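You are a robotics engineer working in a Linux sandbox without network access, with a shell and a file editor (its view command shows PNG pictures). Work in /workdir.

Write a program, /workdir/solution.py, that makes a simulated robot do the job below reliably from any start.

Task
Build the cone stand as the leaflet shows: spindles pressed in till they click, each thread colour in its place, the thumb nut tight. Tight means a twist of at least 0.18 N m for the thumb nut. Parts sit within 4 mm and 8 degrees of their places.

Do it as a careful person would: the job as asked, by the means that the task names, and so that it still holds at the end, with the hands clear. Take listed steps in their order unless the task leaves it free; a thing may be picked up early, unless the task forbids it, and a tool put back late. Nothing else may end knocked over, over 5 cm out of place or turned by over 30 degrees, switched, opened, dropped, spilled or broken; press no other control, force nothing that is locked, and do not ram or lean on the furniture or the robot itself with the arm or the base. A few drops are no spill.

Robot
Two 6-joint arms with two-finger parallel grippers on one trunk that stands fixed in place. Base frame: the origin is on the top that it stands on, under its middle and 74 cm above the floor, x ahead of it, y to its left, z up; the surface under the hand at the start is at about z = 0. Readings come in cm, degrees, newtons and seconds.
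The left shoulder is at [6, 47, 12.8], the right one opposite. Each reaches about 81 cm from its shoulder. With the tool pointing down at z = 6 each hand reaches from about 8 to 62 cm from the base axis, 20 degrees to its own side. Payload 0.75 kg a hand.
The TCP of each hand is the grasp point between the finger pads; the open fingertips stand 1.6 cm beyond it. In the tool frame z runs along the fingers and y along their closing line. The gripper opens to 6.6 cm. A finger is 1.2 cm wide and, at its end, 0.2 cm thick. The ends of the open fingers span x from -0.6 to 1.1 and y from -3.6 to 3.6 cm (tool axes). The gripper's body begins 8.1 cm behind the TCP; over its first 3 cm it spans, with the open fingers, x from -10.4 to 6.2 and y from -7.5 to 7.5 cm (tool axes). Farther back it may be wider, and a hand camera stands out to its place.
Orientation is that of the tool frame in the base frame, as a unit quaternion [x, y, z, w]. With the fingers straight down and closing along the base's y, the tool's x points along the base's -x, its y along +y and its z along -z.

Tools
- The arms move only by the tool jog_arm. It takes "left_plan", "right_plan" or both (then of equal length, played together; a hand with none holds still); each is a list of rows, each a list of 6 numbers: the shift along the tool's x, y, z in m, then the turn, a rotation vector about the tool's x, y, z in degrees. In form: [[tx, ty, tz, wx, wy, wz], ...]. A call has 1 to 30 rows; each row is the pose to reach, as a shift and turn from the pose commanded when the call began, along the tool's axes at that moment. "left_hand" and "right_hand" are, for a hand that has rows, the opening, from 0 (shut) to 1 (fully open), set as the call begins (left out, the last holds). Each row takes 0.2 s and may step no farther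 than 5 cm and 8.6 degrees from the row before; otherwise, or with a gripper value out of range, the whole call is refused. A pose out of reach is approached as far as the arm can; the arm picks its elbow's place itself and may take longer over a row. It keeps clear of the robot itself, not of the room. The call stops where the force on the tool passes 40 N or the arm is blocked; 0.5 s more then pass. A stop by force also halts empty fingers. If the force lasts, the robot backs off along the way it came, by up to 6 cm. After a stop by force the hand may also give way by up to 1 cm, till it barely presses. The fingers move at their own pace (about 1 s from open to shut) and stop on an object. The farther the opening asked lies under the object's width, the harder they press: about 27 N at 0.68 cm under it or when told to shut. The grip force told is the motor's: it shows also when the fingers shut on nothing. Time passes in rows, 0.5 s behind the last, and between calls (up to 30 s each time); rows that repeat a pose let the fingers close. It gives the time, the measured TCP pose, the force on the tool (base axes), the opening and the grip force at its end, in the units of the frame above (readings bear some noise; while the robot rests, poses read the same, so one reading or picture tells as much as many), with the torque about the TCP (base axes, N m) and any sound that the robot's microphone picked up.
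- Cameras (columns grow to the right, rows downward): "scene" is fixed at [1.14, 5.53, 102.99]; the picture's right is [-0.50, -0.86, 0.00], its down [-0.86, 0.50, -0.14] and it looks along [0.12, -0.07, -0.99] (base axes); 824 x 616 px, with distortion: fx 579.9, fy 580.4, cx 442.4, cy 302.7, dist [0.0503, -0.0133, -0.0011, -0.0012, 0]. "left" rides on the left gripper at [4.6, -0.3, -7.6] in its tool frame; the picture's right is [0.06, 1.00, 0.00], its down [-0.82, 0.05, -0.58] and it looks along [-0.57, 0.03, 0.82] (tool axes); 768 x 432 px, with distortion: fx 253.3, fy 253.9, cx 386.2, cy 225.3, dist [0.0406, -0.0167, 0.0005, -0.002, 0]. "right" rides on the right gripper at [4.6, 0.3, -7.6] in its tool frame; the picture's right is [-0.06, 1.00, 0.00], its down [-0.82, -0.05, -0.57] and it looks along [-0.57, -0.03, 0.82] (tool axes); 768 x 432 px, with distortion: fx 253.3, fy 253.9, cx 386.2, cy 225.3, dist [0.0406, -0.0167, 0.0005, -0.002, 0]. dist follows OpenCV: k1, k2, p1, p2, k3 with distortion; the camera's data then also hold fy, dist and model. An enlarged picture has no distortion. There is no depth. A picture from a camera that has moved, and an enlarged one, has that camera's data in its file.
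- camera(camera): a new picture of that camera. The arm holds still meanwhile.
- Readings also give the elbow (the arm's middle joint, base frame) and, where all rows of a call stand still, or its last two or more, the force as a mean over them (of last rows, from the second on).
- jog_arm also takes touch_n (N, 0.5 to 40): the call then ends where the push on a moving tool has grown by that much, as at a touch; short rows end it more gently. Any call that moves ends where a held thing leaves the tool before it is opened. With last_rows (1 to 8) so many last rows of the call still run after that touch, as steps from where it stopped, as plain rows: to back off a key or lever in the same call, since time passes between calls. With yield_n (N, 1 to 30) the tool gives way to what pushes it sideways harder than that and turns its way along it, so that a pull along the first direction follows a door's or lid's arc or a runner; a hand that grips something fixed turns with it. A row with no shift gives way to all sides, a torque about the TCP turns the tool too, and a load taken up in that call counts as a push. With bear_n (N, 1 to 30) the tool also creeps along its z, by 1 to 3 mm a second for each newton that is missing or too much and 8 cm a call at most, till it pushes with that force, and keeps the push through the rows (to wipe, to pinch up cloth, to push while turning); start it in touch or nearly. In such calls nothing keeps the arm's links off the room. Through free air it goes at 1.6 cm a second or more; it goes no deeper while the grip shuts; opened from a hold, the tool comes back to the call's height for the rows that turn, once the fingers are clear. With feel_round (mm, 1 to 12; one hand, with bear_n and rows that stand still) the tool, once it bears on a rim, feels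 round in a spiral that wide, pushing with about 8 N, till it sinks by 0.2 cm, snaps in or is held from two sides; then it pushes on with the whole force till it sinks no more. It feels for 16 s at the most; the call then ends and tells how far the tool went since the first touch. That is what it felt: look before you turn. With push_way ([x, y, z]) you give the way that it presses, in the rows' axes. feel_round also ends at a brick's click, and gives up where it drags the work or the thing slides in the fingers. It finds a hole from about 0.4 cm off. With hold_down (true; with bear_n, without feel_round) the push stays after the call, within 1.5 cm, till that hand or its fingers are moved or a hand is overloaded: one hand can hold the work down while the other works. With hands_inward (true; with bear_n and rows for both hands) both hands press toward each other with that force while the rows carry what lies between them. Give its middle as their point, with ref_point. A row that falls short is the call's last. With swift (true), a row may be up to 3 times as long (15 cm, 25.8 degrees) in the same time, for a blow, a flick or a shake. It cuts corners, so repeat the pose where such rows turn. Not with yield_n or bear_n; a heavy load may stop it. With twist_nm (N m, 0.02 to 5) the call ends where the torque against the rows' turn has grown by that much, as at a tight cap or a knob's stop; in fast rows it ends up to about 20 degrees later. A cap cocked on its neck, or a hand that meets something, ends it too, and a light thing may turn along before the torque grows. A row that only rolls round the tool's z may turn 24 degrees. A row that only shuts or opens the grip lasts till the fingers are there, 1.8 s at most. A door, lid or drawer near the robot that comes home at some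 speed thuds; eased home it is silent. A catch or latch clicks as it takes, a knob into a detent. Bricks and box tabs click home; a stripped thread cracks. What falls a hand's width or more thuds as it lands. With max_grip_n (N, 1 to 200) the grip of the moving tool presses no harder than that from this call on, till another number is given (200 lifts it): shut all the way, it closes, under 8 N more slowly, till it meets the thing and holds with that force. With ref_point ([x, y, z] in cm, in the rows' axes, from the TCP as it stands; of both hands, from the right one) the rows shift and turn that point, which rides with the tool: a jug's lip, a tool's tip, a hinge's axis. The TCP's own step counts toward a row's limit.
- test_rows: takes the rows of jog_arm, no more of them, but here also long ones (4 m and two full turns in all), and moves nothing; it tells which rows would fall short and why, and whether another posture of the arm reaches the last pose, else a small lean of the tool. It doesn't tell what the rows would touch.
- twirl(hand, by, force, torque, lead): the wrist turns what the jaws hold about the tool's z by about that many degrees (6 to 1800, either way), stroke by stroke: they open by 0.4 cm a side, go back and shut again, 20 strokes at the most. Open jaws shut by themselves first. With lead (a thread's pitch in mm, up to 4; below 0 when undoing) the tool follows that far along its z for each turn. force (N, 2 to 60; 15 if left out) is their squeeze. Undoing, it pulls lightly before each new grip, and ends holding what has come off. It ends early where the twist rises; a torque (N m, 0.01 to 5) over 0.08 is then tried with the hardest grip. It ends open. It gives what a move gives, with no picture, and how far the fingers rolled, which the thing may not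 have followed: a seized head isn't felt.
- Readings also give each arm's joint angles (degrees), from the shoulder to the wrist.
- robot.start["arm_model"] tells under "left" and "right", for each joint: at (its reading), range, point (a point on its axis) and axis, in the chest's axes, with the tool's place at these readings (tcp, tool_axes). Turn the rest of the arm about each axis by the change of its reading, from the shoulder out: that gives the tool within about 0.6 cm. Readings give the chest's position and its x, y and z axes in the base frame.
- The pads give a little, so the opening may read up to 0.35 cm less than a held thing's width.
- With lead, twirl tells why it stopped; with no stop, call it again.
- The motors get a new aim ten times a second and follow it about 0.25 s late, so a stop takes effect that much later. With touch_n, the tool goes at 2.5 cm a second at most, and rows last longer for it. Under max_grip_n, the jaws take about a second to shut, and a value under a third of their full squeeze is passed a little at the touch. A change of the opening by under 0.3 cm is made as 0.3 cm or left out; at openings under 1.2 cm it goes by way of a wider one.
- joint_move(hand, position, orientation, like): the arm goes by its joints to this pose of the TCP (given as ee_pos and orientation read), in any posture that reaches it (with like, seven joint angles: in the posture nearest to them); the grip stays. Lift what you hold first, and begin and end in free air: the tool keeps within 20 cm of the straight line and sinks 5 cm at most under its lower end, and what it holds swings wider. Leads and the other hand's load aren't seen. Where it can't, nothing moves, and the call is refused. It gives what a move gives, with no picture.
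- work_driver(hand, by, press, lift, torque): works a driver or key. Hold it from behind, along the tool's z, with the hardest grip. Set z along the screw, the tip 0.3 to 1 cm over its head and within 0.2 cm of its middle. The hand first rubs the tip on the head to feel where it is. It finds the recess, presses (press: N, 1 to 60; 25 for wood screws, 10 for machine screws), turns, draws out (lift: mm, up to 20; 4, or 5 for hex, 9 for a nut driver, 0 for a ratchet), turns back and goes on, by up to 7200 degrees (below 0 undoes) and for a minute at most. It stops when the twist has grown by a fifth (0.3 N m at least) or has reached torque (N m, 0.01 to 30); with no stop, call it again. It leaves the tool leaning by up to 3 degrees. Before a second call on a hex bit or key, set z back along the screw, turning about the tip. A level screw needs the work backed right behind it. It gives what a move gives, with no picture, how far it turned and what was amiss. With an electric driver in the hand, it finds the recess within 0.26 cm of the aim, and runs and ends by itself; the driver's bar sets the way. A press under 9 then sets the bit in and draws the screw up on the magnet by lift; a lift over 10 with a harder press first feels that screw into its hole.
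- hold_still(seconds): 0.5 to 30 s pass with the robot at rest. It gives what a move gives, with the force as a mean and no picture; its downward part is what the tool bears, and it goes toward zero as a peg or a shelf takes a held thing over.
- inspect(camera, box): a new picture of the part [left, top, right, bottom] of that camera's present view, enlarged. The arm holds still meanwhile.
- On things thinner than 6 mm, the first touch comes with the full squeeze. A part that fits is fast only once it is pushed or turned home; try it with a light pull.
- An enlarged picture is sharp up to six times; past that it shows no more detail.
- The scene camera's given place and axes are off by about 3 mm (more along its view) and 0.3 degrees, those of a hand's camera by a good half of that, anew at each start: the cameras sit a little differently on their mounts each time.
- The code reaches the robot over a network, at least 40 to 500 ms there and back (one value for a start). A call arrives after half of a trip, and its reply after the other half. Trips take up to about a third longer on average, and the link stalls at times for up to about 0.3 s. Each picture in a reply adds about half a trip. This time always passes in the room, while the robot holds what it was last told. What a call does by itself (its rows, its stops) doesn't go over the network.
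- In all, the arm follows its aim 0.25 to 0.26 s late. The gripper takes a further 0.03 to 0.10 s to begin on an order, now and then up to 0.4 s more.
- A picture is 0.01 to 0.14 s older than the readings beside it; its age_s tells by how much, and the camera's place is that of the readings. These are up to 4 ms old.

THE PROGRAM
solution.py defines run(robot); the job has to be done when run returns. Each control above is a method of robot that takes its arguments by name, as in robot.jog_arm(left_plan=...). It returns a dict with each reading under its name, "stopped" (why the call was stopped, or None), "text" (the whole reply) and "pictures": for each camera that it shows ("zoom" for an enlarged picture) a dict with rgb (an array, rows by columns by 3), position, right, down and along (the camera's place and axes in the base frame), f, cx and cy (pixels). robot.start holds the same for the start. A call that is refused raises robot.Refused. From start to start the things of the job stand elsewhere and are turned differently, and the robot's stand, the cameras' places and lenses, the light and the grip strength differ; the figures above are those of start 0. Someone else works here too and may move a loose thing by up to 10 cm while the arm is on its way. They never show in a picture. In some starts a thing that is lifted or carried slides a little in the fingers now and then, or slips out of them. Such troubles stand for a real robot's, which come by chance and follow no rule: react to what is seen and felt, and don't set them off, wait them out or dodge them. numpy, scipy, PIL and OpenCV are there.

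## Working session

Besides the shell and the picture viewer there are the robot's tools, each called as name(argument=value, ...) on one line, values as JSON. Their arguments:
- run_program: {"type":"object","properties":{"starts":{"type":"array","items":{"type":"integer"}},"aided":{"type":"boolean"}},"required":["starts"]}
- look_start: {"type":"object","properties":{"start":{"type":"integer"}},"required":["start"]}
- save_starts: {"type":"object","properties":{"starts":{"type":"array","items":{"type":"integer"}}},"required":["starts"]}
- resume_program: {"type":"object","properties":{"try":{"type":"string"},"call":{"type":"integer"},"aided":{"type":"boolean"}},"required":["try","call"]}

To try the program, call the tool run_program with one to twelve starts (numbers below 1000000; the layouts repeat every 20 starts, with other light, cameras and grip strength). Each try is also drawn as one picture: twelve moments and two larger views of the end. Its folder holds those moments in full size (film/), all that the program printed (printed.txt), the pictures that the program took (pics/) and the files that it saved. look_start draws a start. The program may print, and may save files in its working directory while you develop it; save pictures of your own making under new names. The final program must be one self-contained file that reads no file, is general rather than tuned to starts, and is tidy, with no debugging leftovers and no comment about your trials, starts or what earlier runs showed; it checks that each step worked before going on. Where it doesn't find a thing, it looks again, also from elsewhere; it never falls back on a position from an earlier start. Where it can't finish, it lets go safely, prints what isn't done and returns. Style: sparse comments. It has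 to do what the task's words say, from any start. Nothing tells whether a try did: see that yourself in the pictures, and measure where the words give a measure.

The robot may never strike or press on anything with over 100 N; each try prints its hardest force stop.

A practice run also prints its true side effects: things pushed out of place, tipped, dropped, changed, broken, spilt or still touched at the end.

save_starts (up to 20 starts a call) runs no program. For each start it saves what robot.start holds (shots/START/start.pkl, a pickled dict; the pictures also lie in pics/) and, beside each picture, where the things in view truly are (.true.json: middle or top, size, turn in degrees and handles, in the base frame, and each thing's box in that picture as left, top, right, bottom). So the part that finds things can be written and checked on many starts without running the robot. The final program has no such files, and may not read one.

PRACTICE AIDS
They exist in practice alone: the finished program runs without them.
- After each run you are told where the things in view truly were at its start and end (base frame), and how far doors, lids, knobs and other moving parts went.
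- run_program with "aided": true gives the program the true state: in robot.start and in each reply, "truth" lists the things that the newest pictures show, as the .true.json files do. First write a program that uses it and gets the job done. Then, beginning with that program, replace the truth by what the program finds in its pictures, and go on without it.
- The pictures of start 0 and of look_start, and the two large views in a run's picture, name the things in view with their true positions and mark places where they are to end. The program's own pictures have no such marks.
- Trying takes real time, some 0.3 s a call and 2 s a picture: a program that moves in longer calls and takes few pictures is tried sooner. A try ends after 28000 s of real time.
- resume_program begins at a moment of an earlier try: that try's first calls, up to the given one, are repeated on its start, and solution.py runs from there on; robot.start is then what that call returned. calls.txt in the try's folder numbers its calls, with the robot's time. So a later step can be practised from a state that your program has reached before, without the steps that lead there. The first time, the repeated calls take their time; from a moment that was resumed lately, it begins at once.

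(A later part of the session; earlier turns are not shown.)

View /workdir/view/a.png

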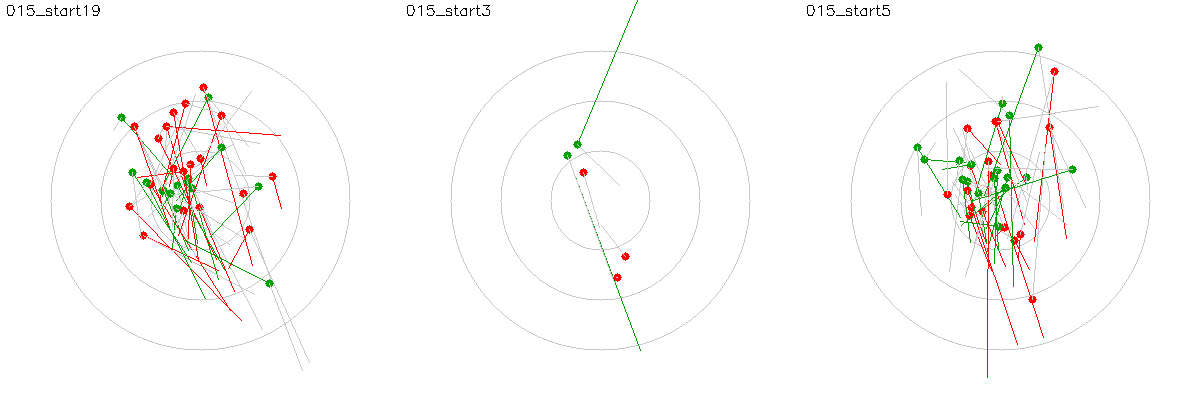

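```bash
cd /workdir; wc -l src/*.py; cat src/a_geo.py src/b_kinds.py
```

```text
  139 src/a_geo.py
  133 src/b_kinds.py
  170 src/c_view.py
  220 src/d_arm.py
   66 src/dev.py
  125 src/e_room.py
   78 src/f_cal.py
   85 src/g_find.py
  190 src/h_pick.py
  145 src/i_fit.py
   32 src/j_job.py
 1383 total
"""Builds the cone thread stand. Lengths are in cm, angles in degrees, poses are 4x4 matrices."""
from functools import lru_cache
from itertools import product

import cv2
import numpy as np
from scipy.optimize import least_squares
from scipy.spatial import ConvexHull
from scipy.spatial.transform import Rotation

UP = np.array([0.0, 0.0, 1.0])
norm = np.linalg.norm


class Trouble(Exception):
    """A step did not work and may be tried again."""


class Lost(Trouble):
    """A thing is not where it was."""

    def __init__(self, thing):
        super().__init__('the %s is not where it was' % thing.name)
        self.thing = thing


# ---------------------------------------------------------------- geometry

def unit(v):
    return np.asarray(v, float) / (norm(v, axis=-1, keepdims=True) + 1e-12)


def turn(vector):
    return Rotation.from_rotvec(vector, degrees=True).as_matrix()


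def angles(R):
    return Rotation.from_matrix(R[:3, :3]).as_rotvec(degrees=True)


def pose(place=(0, 0, 0), R=None):
    T = np.eye(4)
    T[:3, 3] = place
    if R is not None:
        T[:3, :3] = R[:3, :3]
    return T


def spin(angle, axis=2):
    c, s = np.cos(np.radians(angle)), np.sin(np.radians(angle))
    i, j = (axis + 1) % 3, (axis + 2) % 3
    T = np.eye(4)
    T[i, i], T[i, j], T[j, i], T[j, j] = c, -s, s, c
    return T


def inv(T):
    return pose(-T[:3, :3].T @ T[:3, 3], T[:3, :3].T)


def put(T, points):
    return np.asarray(points, float) @ T[:3, :3].T + T[:3, 3]


def nudge(d):
    return pose(d[:3], turn(d[3:]))


def raised(T, height):
    return pose(height * UP) @ T


def about(centre, T):
    return pose(centre) @ T @ pose(-np.asarray(centre))


def between(A, B, share):
    return pose(A[:3, 3] + share * (B[:3, 3] - A[:3, 3]), turn(share * angles(B @ inv(A))) @ A[:3, :3])


def angle_of(a, b):
    return np.degrees(np.arccos(np.clip(unit(a) @ unit(b), -1, 1)))


def heading_of(v):
    return np.degrees(np.arctan2(v[1], v[0]))


def lean(heading, tilt):
    """Tool axes that point down and lean toward the heading, with the jaws closing level."""
    return spin(heading) @ spin(180 - tilt, 1)


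def box(xs, ys, zs):
    return np.array(list(product(xs, ys, zs)), float)


def lathe(*profile, sides=16):
    a = np.arange(sides) * 2 * np.pi / sides
    return np.vstack([np.c_[r * np.cos(a), r * np.sin(a), np.full(sides, z)] for z, r in profile])


class Solid:
    """A union of convex pieces."""

    def __init__(self, pieces, spacing=0.6):
        hulls = [ConvexHull(piece) for piece in pieces]
        planes = [np.unique(hull.equations.round(4), axis=0) for hull in hulls]
        self.planes = np.array([np.resize(p, (max(map(len, planes)), 4)) for p in planes])
        self.corners = np.vstack(pieces)
        self.low, self.high = self.corners.min(0), self.corners.max(0)
        self.middle = (self.low + self.high) / 2
        points = [self.corners]
        for a, b, c in np.vstack([hull.points[hull.simplices] for hull in hulls]):
            n = int(max(norm(b - a), norm(c - a), norm(c - b)) / spacing) + 1
            i, j = np.triu_indices(n + 1)
            points.append(a + np.outer(i / n, b - a) + np.outer(1 - j / n, c - a))
        points = np.vstack(points)
        self.cloud = points[np.unique((points / spacing).round(), axis=0, return_index=True)[1]]

    def heights(self, points):
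        flat = self.planes.reshape(-1, 4)
        return (points @ flat[:, :3].T + flat[:, 3]).reshape(-1, *self.planes.shape[:2])

    def distance(self, T, points, margins=0.0):
        """The least distance of the points from the solid at T, up to 3 cm."""
        points = (points - T[:3, 3]) @ T[:3, :3]
        points = points[((points > self.low - 4) & (points < self.high + 4)).all(1)]
        return np.min(self.heights(points).max(2) - margins, initial=3.0)

    def hides(self, points, eye, grown=0.0):
        """Whether the solid lies between each point and the eye."""
        a, b = self.heights(points) - grown, self.heights(eye[None]) - grown
        crossing = a / np.where(a == b, 1e-9, a - b)
        enters = np.where(a > 0, np.where(b > 0, 2, crossing), 0).max(2)
        leaves = np.where((b > 0) & (a <= 0), crossing, 1).min(2)
        return ((enters < leaves) & (b > 0).any(2)).any(1)


# ---------------------------------------------------------------- shapes
# An edge sample is a point, its tangent, its outward direction and a sign: 1 if brighter inside, -1 if darker.

def line(a, b, out, sign=0, step=0.5):
    a, b = np.array(a, float), np.array(b, float)
    n = max(2, int(norm(b - a) / step))
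    return np.hstack([a + (b - a) * (np.arange(n)[:, None] + 0.5) / n, np.tile(np.r_[unit(b - a), out, sign], (n, 1))])


def ring(centre, radius, sign=0):
    n = int(14 + 10 * radius)
    out = lathe((0, 1), sides=n)
    return np.c_[centre + radius * out, np.cross(UP, out), out, np.full(n, sign)]


def outline(corners, z, sign=0, step=0.5):
    """The sides of a level polygon, given counter-clockwise."""
    corners = [np.r_[corner, z] for corner in corners]
    return np.vstack([line(a, b, unit(np.cross(b - a, UP)), sign, step)
                      for a, b in zip(corners, corners[1:] + corners[:1])])


def rectangle(x, y, half_x, half_y):
    return [(x + i * half_x, y + j * half_y) for i, j in ((1, -1), (1, 1), (-1, 1), (-1, -1))]


def posts(corners, low, high, step=0.4):
    return np.vstack([line((*c, low), (*c, high), unit(np.r_[c - np.mean(corners, 0), 0]), 0, step) for c in corners])


class Kind:
    """A part's shape. Its origin is the middle of its foot, and z points up as it is built in."""

    def __init__(self, pieces, edges, tone, flanks=(), spins=(0,), spacing=0.6):
        self.solid = Solid(pieces, spacing)
        self.fixed, self.flanks, self.tone = np.vstack(edges), flanks, tone
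        self.spins = [spin(a) for a in spins]
        self.round = len(spins) > 4

    def edges(self, eye):
        """The edge samples that are seen from the eye, with the outlines of round flanks."""
        found = [self.fixed]
        for z0, r0, z1, r1, sign in self.flanks:
            cosine = (r0 - (r0 - r1) / (z1 - z0) * (eye[2] - z0)) / (norm(eye[:2]) + 1e-9)
            for side in (-1, 1) if abs(cosine) < 1 else ():
                out = spin(heading_of(eye) + side * np.degrees(np.arccos(cosine)))[:3, 0]
                found.append(line(r0 * out + z0 * UP, r1 * out + z1 * UP, out, sign, 0.35))
        found = np.vstack(found)
        return found[~self.solid.hides(found[:, :3], eye, -0.02)]


MAT = 0.6
PLATE, SOCKET_TOP = 2.0, 5.4
HOLES = [(-1.7, 7.8), (-1.7, 0.0), (-1.7, -7.8)]
SOCKET = (4.7, 0.0)
SHAFT, TENON, STUD = 20.35, 21.55, 23.1
ANY = range(0, 360, 15)

BASE = Kind([box((-6.5, 6.5), (-12, 12), (0, PLATE)), box((3.33, 6.07), (-1.37, 1.37), (PLATE, SOCKET_TOP))],
            [outline(rectangle(0, 0, 6.5, 12), PLATE, 1, 0.6), outline(rectangle(0, 0, 6.5, 12), 0, 0, 1.2),
             outline(rectangle(*SOCKET, 1.37, 1.37), SOCKET_TOP, 0, 0.35),
             outline(rectangle(*SOCKET, 0.75, 0.75), SOCKET_TOP - 0.2, -1, 0.3),
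             posts(rectangle(*SOCKET, 1.37, 1.37), PLATE, SOCKET_TOP)]
            + [ring((*hole, PLATE), 0.55, -1) for hole in HOLES], 'white', spacing=0.9)
SPINDLE = Kind([lathe((0, 0.4), (0.1, 0.5), (8.4, 0.5), (8.5, 0.4))],
               [ring((0, 0, 8.5), 0.4), ring((0, 0, 0.1), 0.5)], 'steel', [(0.1, 0.5, 8.4, 0.5, 0)], ANY, 0.4)
PAD = Kind([lathe((0, 2.8), (1, 2.8), sides=24)],
           [ring((0, 0, 1), 2.8), ring((0, 0, 0), 2.8), ring((0, 0, 1), 0.6, -1)], 'white', (), ANY)
HOLDER = Kind([lathe((0, 1.9), (0.3, 1.9), (4.5, 1.2))],
              [ring((0, 0, 0), 1.9, -1), ring((0, 0, 4.5), 1.2), ring((0, 0, 4.5), 0.58)],
              'black', [(0.3, 1.9, 4.5, 1.2, -1)], ANY)
CONES = [Kind([lathe((0, 2.68), (0.7, 2.68), (7.9, 2.1), (8.5, 1.75)), lathe((8.5, 1.25), (9.6, 1.13))],
              [ring((0, 0, 0), 2.68), ring((0, 0, 9.6), 1.13, 1), ring((0, 0, 9.6), 0.9, -1)],
              tone, [(0.7, 2.68, 7.9, 2.1, 0)], ANY) for tone in ('red', 'yellow', 'blue')]
MAST = Kind([box((-0.7, 0.7), (-0.7, 0.7), (0, SHAFT)), box((-0.5, 0.5), (-0.5, 0.5), (SHAFT, TENON)),
             lathe((TENON, 0.35), (STUD, 0.35))],
            [posts(rectangle(0, 0, 0.7, 0.7), 0, SHAFT, 0.7), outline(rectangle(0, 0, 0.7, 0.7), 0, 0, 0.25),
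             outline(rectangle(0, 0, 0.7, 0.7), SHAFT, 0, 0.25), posts(rectangle(0, 0, 0.5, 0.5), SHAFT, TENON, 0.3),
             outline(rectangle(0, 0, 0.5, 0.5), TENON, 0, 0.3), ring((0, 0, STUD), 0.3)],
            'steel', [(TENON, 0.35, STUD, 0.35, 0)], (0, 90, 180, 270), 0.5)
BAR_RIM = [(1.3, -1.3), (1.3, 1.3), (-1.3, 1.3), (-1.3, 0.65), (-5.5, 0.65), (-5.5, 9), (-7.3, 9),
           (-7.3, -9), (-5.5, -9), (-5.5, -0.65), (-1.3, -0.65), (-1.3, -1.3)]
BAR = Kind([box((-1.3, 1.3), (-1.3, 1.3), (0, 1.2)), box((-5.5, -1.3), (-0.65, 0.65), (0, 1.2)),
            box((-7.3, -5.5), (-9, 9), (0, 1.2))],
           [outline(BAR_RIM, 1.2), outline(BAR_RIM, 0, 0, 0.8), outline(rectangle(0, 0, 0.53, 0.53), 1.2, 0, 0.25)], 'teal')
NUT = Kind([lathe((0, 1.3), (1.5, 1.3))], [ring((0, 0, 0), 1.3, -1), ring((0, 0, 1.45), 1.28)],
           'black', [(0, 1.3, 1.5, 1.3, -1)], ANY)
BLOCK = Kind([box((-2.75, 2.75), (-7.3, 7.3), (0, 2.4))],
             [outline(rectangle(0, 0, 2.75, 7.3), 2.4), outline(rectangle(0, 0, 2.75, 7.3), 0)], 'wood', spacing=0.9)
SLOPE = spin(-60, 1)
LEAFLET = Kind([put(SLOPE, box((0, 30), (-21, 21), (-0.4, 0)))],
               [line(put(SLOPE, a), put(SLOPE, b), SLOPE[:3, :3] @ out, 1, 1.0) for a, b, out in (
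                   ((0, -21, 0), (0, 21, 0), (-1, 0, 0)), ((0, 21, 0), (30, 21, 0), (0, 1, 0)),
                   ((0, -21, 0), (30, -21, 0), (0, -1, 0)), ((30, -21, 0), (30, 21, 0), (1, 0, 0)))], 'white', spacing=1.2)

TRUNK = Solid([lathe((0, 4.6), (8, 4.6)), lathe((8, 2.8), (30, 2.8))], 1.2)
ARM_FOOT = Solid([lathe((0, 9), (8, 9)), lathe((8, 6), (16, 6))], 1.5)
CLUTTER = Solid([box((22, 48), (-60, -40), (0, 8))], 1.5)  # the table past the mat's right end is not free
FINGER = np.array([(x, y, z) for z, xs, ys in ((1.6, (-0.1, 1.1), (0, 0.25)), (-1, (-1.1, 1.55), (0.15, 1.4)),
                                               (-5.3, (-2.9, 2.9), (0.6, 2.4)), (-7.7, (-2.9, 2.9), (0.6, 2.4)))
                   for x, y in product(xs, ys)])
HAND_MARGINS = np.array([0, 0, 0.6, 0.6, 0.6, 0.6])


@lru_cache(None)
def hand_solid(gap):
    fingers = [(FINGER + (0, gap / 2, 0)) * (1, side, 1) for side in (-1, 1)]
    return Solid(fingers + [box((-3, 3), (-7.5, 7.5), (-11, -7.7)), box((3, 6.3), (-1.6, 1.6), (-12, -7.7)),
                            box((-11.5, -3), (-2.3, 2.3), (-14, -9.4)), box((-3.5, 3.5), (-3.5, 3.5), (-23, -11))], 1.5)


def finger_edges(gap):
    y = gap / 2
    return np.vstack([edge for s in (-1, 1) for edge in (
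        line((1.01, s * (y + 0.18), 1.19), (1.51, s * (y + 1.38), -1.41), (1, s, 0), -1, 0.18),
        line((0.81, s * (y - 0.03), 1.69), (-0.09, s * (y - 0.03), 1.69), (0, -s, 0), -1, 0.11),
        line((-0.29, s * (y + 0.03), 1.19), (-2.31, s * (y + 0.58), -4.41), (0, -s, 0), -1, 0.25))])


class Thing:
    def __init__(self, name, kind, T):
        self.name, self.kind, self.T = name, kind, T
        self.built = False

    @property
    def middle(self):
        return put(self.T, self.kind.solid.middle)

    @property
    def corners(self):
        return put(self.T, self.kind.solid.corners)
```

```bash
cd /workdir; cat src/c_view.py src/d_arm.py
```

```text
# ---------------------------------------------------------------- pictures

class View:
    def __init__(self, picture):
        self.image = cv2.GaussianBlur(picture['rgb'].astype(np.float32), (0, 0), 0.7)
        self.size = np.array(self.image.shape[1::-1])
        axes = np.column_stack([picture['right'], picture['down'], picture['along']])
        self.T = pose(picture['position'], Rotation.from_matrix(axes).as_matrix())
        self.f = np.array([picture['f'], picture.get('fy', picture['f'])])
        self.centre = np.array([picture['cx'], picture['cy']])
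        self.distortion = np.array(picture.get('dist', np.zeros(5)), float)
        self.rgb = picture['rgb']  #dev

    def pixels(self, points):
        """Where points of the camera's frame show."""
        depth = np.maximum(points[..., 2], 1e-3)
        x, y = points[..., 0] / depth, points[..., 1] / depth
        k1, k2, p1, p2 = self.distortion[:4]
        r2 = np.minimum(x * x + y * y, 3.6)
        gain = 1 + r2 * (k1 + k2 * r2)
        return np.stack([x * gain + 2 * p1 * x * y + p2 * (r2 + 2 * x * x),
                         y * gain + 2 * p2 * x * y + p1 * (r2 + 2 * y * y)], -1) * self.f + self.centre

    def project(self, points):
        return self.pixels(put(inv(self.T), points))

    def shows(self, uv):
        return ((uv > 2) & (uv < self.size - 3)).all(-1)

    def sample(self, uv, image=None):
        uv = uv.astype(np.float32)
        return cv2.remap(self.image if image is None else image, uv[..., 0], uv[..., 1], cv2.INTER_LINEAR,
                         borderMode=cv2.BORDER_REPLICATE)

    def tone(self, name):
        """A map in which a part of that colour stands out from its surroundings by about 1."""
        r, g, b = np.moveaxis(np.log(self.image + 8), 2, 0)
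        return {'red': lambda: np.clip(r - np.maximum(g, b), 0.2, 0.6) / 0.25,
                'yellow': lambda: np.clip(np.minimum(r, g) - b - np.maximum(r - g - 0.2, 0), 0.1, 1) / 0.25,
                'blue': lambda: np.maximum(b - np.maximum(r, g), -0.1) / 0.2,
                'teal': lambda: np.maximum(np.minimum(g, b) - r, -0.1) / 0.18,
                'wood': lambda: (r - b) / 0.25,
                'white': lambda: np.minimum(np.minimum(r, g), b) / 0.2,
                'black': lambda: -np.maximum(np.maximum(r, g), b) / 0.7,
                'steel': lambda: g / 0.2}[name]()

    def trace(self, M, edges):
        """Pixels and outward normals of the edges of a body at M in the camera's frame."""
        points = put(M, edges[:, :3])
        uv = self.pixels(points)
        along, out = (self.pixels(points + 0.01 * edges[:, i:i + 3] @ M[:3, :3].T) - uv for i in (3, 6))
        normal = unit(along)[:, ::-1] * (1, -1)
        return uv, normal * np.where((out * normal).sum(1) < 0, -1, 1)[:, None]

    def seek(self, uv, normal, signs, reach):
        """How far along each normal the likeliest edge lies, and how strong it is."""
        steps = np.arange(-reach - 1.5, reach + 1.51, 0.5)
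        spots = uv[:, None] + normal[:, None] * steps[:, None]
        across = normal[:, None, ::-1] * (1, -1)
        colours = sum(self.sample(spots + k * across) for k in (-2, -1, 0, 1, 2)) / 5
        change = colours[:, :-4] - colours[:, 4:]
        strength = norm(change, axis=2) / np.sqrt(colours[:, 2:-2].mean(2) + 20) / 1.6
        strength *= (change.sum(2) * signs[:, None] >= 0) & self.shows(spots[:, 2:-2])
        a, b, c = strength[:, :-2], strength[:, 1:-1], strength[:, 2:]
        peaks = b * ((b >= a) & (b > c))
        steps = steps[3:-3]
        best = ((np.minimum(peaks, 3) ** 0.7 + 0.01 * peaks) * np.exp(-0.5 * (steps / reach) ** 2)).argmax(1)
        at = np.arange(len(uv)), best
        return steps[best] + 0.25 * (a - c)[at] / np.minimum((a - 2 * b + c)[at], -1e-6), peaks[at]


def in_sight(view, points, screens):
    """Which points show in the view past the screens, each a solid with its pose."""
    seen = view.shows(view.project(points))
    for solid, T, grown in screens:
        if seen.any():
            seen[seen] = ~solid.hides(put(inv(T), points[seen]), put(inv(T), view.T[:3, 3]), grown)
    return seen


def edges_in(view, kind, T, screens):
    edges = kind.edges(put(inv(T), view.T[:3, 3]))
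    return edges[in_sight(view, put(T, edges[:, :3]), screens)]


def align(links, spreads, reaches):
    """Finds the small pose changes, within their spreads, that lay model edges on the edges in the pictures.

    A link is a view, edge samples and a function from the changes to the body's pose in that camera's frame.
    Gives the changes and, for each link, which of its samples were matched.
    """
    size = 6 * len(spreads)
    firmness = 1 / np.r_[np.ravel(spreads), np.full(len(links), 0.4)] ** 2
    state = np.zeros(size + len(links))
    owner = np.concatenate([np.full(len(edges), k) for k, (_, edges, _) in enumerate(links)])

    def changes(x):
        return [nudge(d) for d in x[:size].reshape(-1, 6)]

    for reach in reaches:
        now, tried = changes(state), [changes(state + step) for step in 0.01 * np.eye(size, len(state))]
        rows = []
        for k, (view, edges, place) in enumerate(links):
            if len(edges):
                uv, normal = view.trace(place(now), edges)
                span = max(1.5, round(reach * view.f[0] / np.median(put(place(now), edges[:, :3])[:, 2])))
                slopes = np.zeros((len(edges), len(state)))
                for i, other in enumerate(tried):
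                    slopes[:, i] = ((view.pixels(put(place(other), edges[:, :3])) - uv) * normal).sum(1) / 0.01
                slopes[:, size + k] = edges[:, 9]
                offset, strength = view.seek(uv + normal * edges[:, 9:] * state[size + k], normal, edges[:, 9], span)
                rows.append(np.c_[slopes, offset, strength, np.full(len(edges), span)])
        if not rows:
            return changes(state), [np.zeros(0, bool)] * len(links)
        rows = np.vstack(rows)
        slopes, (offset, strength, span) = rows[:, :-3], rows[:, -3:].T
        step = np.zeros(len(state))
        for share in (1, 0.5, 0.3, 0.2):
            scale = np.maximum(share * span, 0.7)
            weight = np.clip((strength - 0.25) / 0.8, 0, 1) / (1 + ((offset - slopes @ step) / scale) ** 2) ** 2
            step = np.linalg.solve(slopes.T @ (slopes * weight[:, None]) + np.diag(firmness),
                                   slopes.T @ (weight * offset) - firmness * state)
        state += step
    matched = (abs(offset - slopes @ step) < np.maximum(0.6 * span, 1)) & (strength > 0.45)
    DEV.overlay(links, changes(state), matched, owner)  #dev
    return changes(state), [matched[owner == k] for k in range(len(links))]


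def rim_pairs(view, kind, T, width):
    """Pairs of points just inside and just outside the outline of a part at T."""
    eye = put(inv(T), view.T[:3, 3])
    edges = kind.edges(eye)
    rays = unit(edges[:, :3] - eye)
    out = width * unit(np.cross(rays, edges[:, 3:6]))
    first, second = (kind.solid.hides(edges[:, :3] + side * out + 30 * rays, eye) for side in (-1, 1))
    out, points = (out * np.where(first, 1, -1)[:, None])[first != second], edges[first != second, :3]
    every = slice(None, None, len(points) // 45 + 1)
    return put(T, (points - out)[every]), put(T, (points + out)[every])


def scan(view, kind, poses, radius, step=0.35):
    """Places within a radius of the poses where the outline of a part shows by its colour: (score, pose), best first."""
    tone = view.tone(kind.tone)
    found = []
    for T in poses:
        cells = max(1, int(min(radius, 0.06 * norm(T[:3, 3] - view.T[:3, 3])) / step))
        grid = step * box(range(-cells, cells + 1), range(-cells, cells + 1), (0,))
        pitch = (2 * cells + 1) * step
        tiles = range(-round(radius / pitch - 0.01), round(radius / pitch - 0.01) + 1)
        peaks = []
        for shift in pitch * box(tiles, tiles, (0,)):
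            tile = pose(shift) @ T
            if not view.shows(view.project(put(tile, kind.solid.corners))).any():
                continue
            inner, outer = (view.project(p + grid[:, None]) for p in rim_pairs(view, kind, tile, max(step, 0.3)))
            if inner.shape[1] < 6:
                continue
            contrast = view.sample(inner, tone) - view.sample(outer, tone)
            contrast = np.tanh(1.3 * np.maximum(abs(contrast) if kind.tone == 'steel' else contrast, -0.3))
            score = np.where(view.shows(inner) & view.shows(outer), contrast, 0.3).mean(1)
            top = cv2.dilate(score.reshape(2 * cells + 1, -1), np.ones((5, 5))).ravel()
            peaks += [(score[k], shift + grid[k]) for k in np.flatnonzero((score >= top) & (score > 0.42))]
        kept = []
        for score, shift in sorted(peaks, key=lambda pair: -pair[0])[:150]:
            if all(norm(shift - other) > 2 for other in kept):
                kept.append(shift)
                found.append((score, pose(shift) @ T))
    return sorted(found, key=lambda pair: -pair[0])


# ---------------------------------------------------------------- arms

UPPER_ARM, ELBOW_BEND, FOREARM, WRIST = 30.6, 11.23, 30.0, 19.97
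LOWEST = np.array([-74.5, -100, 20, -165, 14, -170])  # the waist stops short of the robot's own body
HIGHEST = np.array([74.5, 66, 172, 165, 121, 170])
FRICTION = np.array([0.27, 0.55, 0.45, 0.06, 0.08, 0.2])
UNFELT = np.array([0.04, 0.05, 0.06, 0.03, 0.03, 0.2])
GIVE = np.array([0, 0.19, 0.28, 0, 0, 0])  # degrees for each N m
WIDEST = 6.6


def wrist_point(u):
    """The wrist's distance from the waist's axis and its height over the shoulder."""
    a, b = np.radians([u[1] + ELBOW_BEND, u[1] + u[2]])
    return UPPER_ARM * np.sin(a) + FOREARM * np.sin(b), UPPER_ARM * np.cos(a) + FOREARM * np.cos(b)


def fold(out, up):
    """Shoulder and elbow angles that put the wrist there."""
    bend = np.arccos(np.clip((out ** 2 + up ** 2 - UPPER_ARM ** 2 - FOREARM ** 2) / (2 * UPPER_ARM * FOREARM), -1, 1))
    rise = np.arctan2(out, up) - np.arctan2(FOREARM * np.sin(bend), UPPER_ARM + FOREARM * np.cos(bend))
    return np.degrees(rise) - ELBOW_BEND, np.degrees(bend) + ELBOW_BEND


class Arm:
    """Keeps the joint readings u, and a model of where the tool truly is for them."""

    def __init__(self, robot, name):
        self.robot, self.name = robot, name
        self.side = 1 if name == 'left' else -1
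        self.shoulder = np.add(robot.start['chest position'], (6, 47 * self.side, 0))
        self.offsets, self.shift, self.fix = np.zeros(6), np.zeros(3), np.eye(4)
        self.slack = np.zeros(6)
        self.held = self.grasp = self.width = self.pushed = None
        self.read(robot.start)
        self.lens = View(robot.start['pictures'][name])
        self.told_mount = inv(self.forward(self.u)) @ self.lens.T
        self.mount = self.told_mount.copy()
        self.home = np.array([-12 * self.side, -25, 105, 0, 85, 0.0])

    def forward(self, u):
        out, up = wrist_point(u)
        R = spin(u[0]) @ spin(u[1] + u[2], 1) @ spin(u[3]) @ spin(u[4], 1) @ spin(u[5])
        return pose(self.shoulder + put(spin(u[0]), (out, 0, up)) + WRIST * R[:3, 2], R)

    def inverse(self, T):
        wrist = T[:3, 3] - WRIST * T[:3, 2] - self.shoulder
        waist, (shoulder, elbow) = heading_of(wrist), fold(norm(wrist[:2]), wrist[2])
        M = spin(-shoulder - elbow, 1) @ spin(-waist) @ T
        return np.array([waist, shoulder, elbow, heading_of(M[:2, 2]), angle_of(M[:3, 2], UP),
                         heading_of((-M[2, 0], M[2, 1]))])

    def tool_at(self, u):
        return pose(self.shift) @ self.forward(u + self.offsets) @ self.fix

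    def joints_for(self, T):
        return self.inverse(pose(-self.shift) @ T @ inv(self.fix)) - self.offsets

    @property
    def tool(self):
        return self.tool_at(self.u)

    def elbow_room(self, u):
        """How much farther the upper arm may lean out toward the wall on the right."""
        return 8 + UPPER_ARM * np.sin(np.radians(u[1])) * np.sin(np.radians(u[0])) * (self.side < 0)

    def reaches(self, u):
        return (u > LOWEST).all() and (u < HIGHEST).all() and u[2] + self.offsets[2] > ELBOW_BEND + 5 and self.elbow_room(u) > 0

    def strain(self, T):
        """How awkward the posture for T is; infinite out of reach."""
        u = self.joints_for(T)
        if not self.reaches(u):
            return np.inf
        cramps = np.array([(62 - u[2]) / 14, (35 - u[4]) / 20, (abs(u[0]) - 70) / 6, (u[2] - 160) / 10])
        return (np.maximum(cramps, 0) ** 2).sum() + (u[3] / 90) ** 2 + (u[5] / 120) ** 2

    def bones(self, u):
        """Points along the middle of the upper arm and the forearm."""
        a = np.radians(u[1] + ELBOW_BEND)
        elbow = UPPER_ARM * np.array([np.sin(a), 0, np.cos(a)])
        out, up = wrist_point(u)
        return self.shoulder + put(spin(u[0]), np.r_[np.linspace(elbow / 2, elbow, 4), np.linspace(elbow, (out, 0, up), 9)])

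    def read(self, reply):
        self.reply = reply
        self.u = self.inverse(pose(reply[self.name + '_ee_pos'],
                                   Rotation.from_quat(reply[self.name + '_orientation']).as_matrix()))
        self.gap = reply[self.name + '_finger_gap']
        self.force = np.array(reply[self.name + '_contact_force'])
        self.follow()

    def follow(self):
        if self.held:
            self.held.T = self.tool @ inv(self.grasp)

    def aim(self, u, slack):
        """The command that brings the soft joints to rest at u, given the way each last turned."""
        return self.forward(u + np.array([0, -0.02 * wrist_point(u)[0], -0.58, 0, -0.12, 0]) + FRICTION * slack)

    def rows(self, path):
        rest, slack = self.u if self.pushed is None else self.pushed, self.slack
        back = inv(self.aim(rest, slack))
        rows, slacks = [], []
        for u in path:
            turning = abs(u - rest) > UNFELT
            rest, slack = np.where(turning, u, rest), np.where(turning, np.sign(u - rest), slack)
            change = back @ self.aim(rest, slack)
            rows.append((change[:3, 3] / 100).tolist() + angles(change).tolist())
            slacks.append(slack)
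        return rows, slacks

    def play(self, path, gap=None, touching=False, **options):
        """Runs through the joint readings of the path; says why if it was stopped.

        A touching tool may end short of the path's end, and the next move sets out from that end.
        """
        if gap is not None:
            options[self.name + '_hand'] = float(np.clip(gap / WIDEST, 0, 1))
        for part in np.array_split(np.array(path), -(-len(path) // 30)):
            rows, slacks = self.rows(part)
            before = self.u, self.slack  #dev
            self.read(self.robot.jog_arm(**{self.name + '_plan': rows}, **options))
            DEV.keep('moves', (self.name, before, part, slacks[-1], self.u, options, {k: v for k, v in self.reply.items() if k != 'pictures'}))  #dev
            DEV.heard(self)  #dev
            stopped = self.reply['stopped']
            self.slack = slacks[norm(part - self.u, axis=1).argmin() if stopped else -1]
            self.pushed = part[-1] if touching and not stopped else None
            if stopped:
                return stopped

    def paced(self, at, pace):
        """Rows along the joint path at(0..1), about pace cm apart, that ease in and out."""
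        shares = np.linspace(0, 1, 41)
        poses = [self.forward(at(s)) for s in shares]
        steps = [max(norm(A[:3, 3] - B[:3, 3]), 0.5 * norm(angles(inv(A) @ B))) + 1e-6 for A, B in zip(poses, poses[1:])]
        count = int(sum(steps) / pace * 1.2) + 2
        eased = np.cumsum(np.minimum(np.minimum(np.arange(count) + 1, (count - np.arange(count)) ** 1.5 / 2), 2.5))
        eased = np.interp(eased / eased[-1] * sum(steps), np.r_[0, np.cumsum(steps)], shares)
        return [at(s) for s in eased]

    def straight(self, T, pace=1.5):
        start = self.tool
        return self.paced(lambda share: self.joints_for(between(start, T, share)), pace)

    def slide(self, T, pace=1.5, **options):
        path = self.straight(T, pace)
        if not all((u > LOWEST - 5).all() and (u < HIGHEST + 4).all() for u in path):
            raise Trouble('a straight move is out of reach')
        return self.play(path, **options)

    def rates(self, point):
        """How a point of the tool shifts and how the tool turns for a degree of each joint."""
        T = self.tool
        moved = [self.tool_at(self.u + step) for step in 0.1 * np.eye(6)]
        return np.array([np.r_[put(M, point) - put(T, point), angles(M @ inv(T))] for M in moved]).T / 0.1

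    def steered(self, T, point):
        """Readings that put a point of the tool where it is at T, if possible without the sticky waist and elbow."""
        miss = np.r_[put(T, point) - put(self.tool, point), angles(T @ inv(self.tool))]
        rates, weights = self.rates(point) * (0, 1, 0, 1, 1, 1), np.repeat((200, 1), 3)
        step = np.linalg.lstsq(rates * weights[:, None], miss * weights, rcond=None)[0]
        return self.u + step if norm((miss - rates @ step)[3:]) < 2 else self.joints_for(T)

    def trim(self, T, point, within=0.1, tries=2):
        """Brings a point of the tool onto its place at T, in height only roughly."""
        for _ in range(tries):
            miss = put(T, point) - put(self.tool, point)
            DEV.note('  trim', miss, angles(T @ inv(self.tool)))  #dev
            if norm(miss[:2]) < within and abs(miss[2]) < 0.2:
                break
            self.play([self.steered(raised(T, -miss[2] * (abs(miss[2]) < 0.2)), point)] * 2)

    def creep(self, T, point):
        """A short step toward T that adds to the push of the steps before it."""
        start = self.u if self.pushed is None else self.pushed
        self.play([start + self.steered(T, point) - self.u] * 2, touching=True)

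    def relax(self):
        if self.pushed is not None:
            self.play(np.linspace(self.pushed, self.u, 3)[1:])

    def bear(self, T, point, newtons):
        """Presses straight down with a point of the tool, which keeps its place at T but for the height."""
        u = self.joints_for(raised(T, put(self.tool, point)[2] - put(T, point)[2]))
        u = u - GIVE * newtons * np.degrees(self.rates(point)[2]) / 100
        self.play(np.linspace(self.u if self.pushed is None else self.pushed, u, 4)[1:], touching=True)

    def jaws(self, gap, **options):
        touching = self.pushed is not None
        self.play([self.pushed if touching else self.u] * 3, gap, touching, **options)

    def screen(self):
        return hand_solid(round(self.gap, 1)), self.tool, 0.25

    def look(self, points=None):
        """A picture by the hand's camera, enlarged round the points if there are any."""
        self.lens.T = self.tool @ self.mount
        frame = None if points is None else zoom_box(self.lens, points)
        if frame:
            reply = self.robot.inspect(camera=self.name, box=frame)
        else:
            reply = self.robot.camera(camera=self.name)
        DEV.truth = reply.get('truth', [])  #dev
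        view = View(reply['pictures']['zoom' if frame else self.name])
        self.u = self.inverse(view.T @ inv(self.told_mount))
        self.follow()
        view.T = self.tool @ self.mount
        return view


def zoom_box(view, points):
    uv = np.clip(view.project(points), 0, view.size)
    half = np.maximum((uv.max(0) - uv.min(0)) / 2, view.size / 9)
    half = view.size * (half / view.size).max()
    if half[0] < 0.42 * view.size[0]:
        centre = np.clip((uv.max(0) + uv.min(0)) / 2, half, view.size - half)
        return [int(v) for v in np.r_[centre - half, centre + half]]
```

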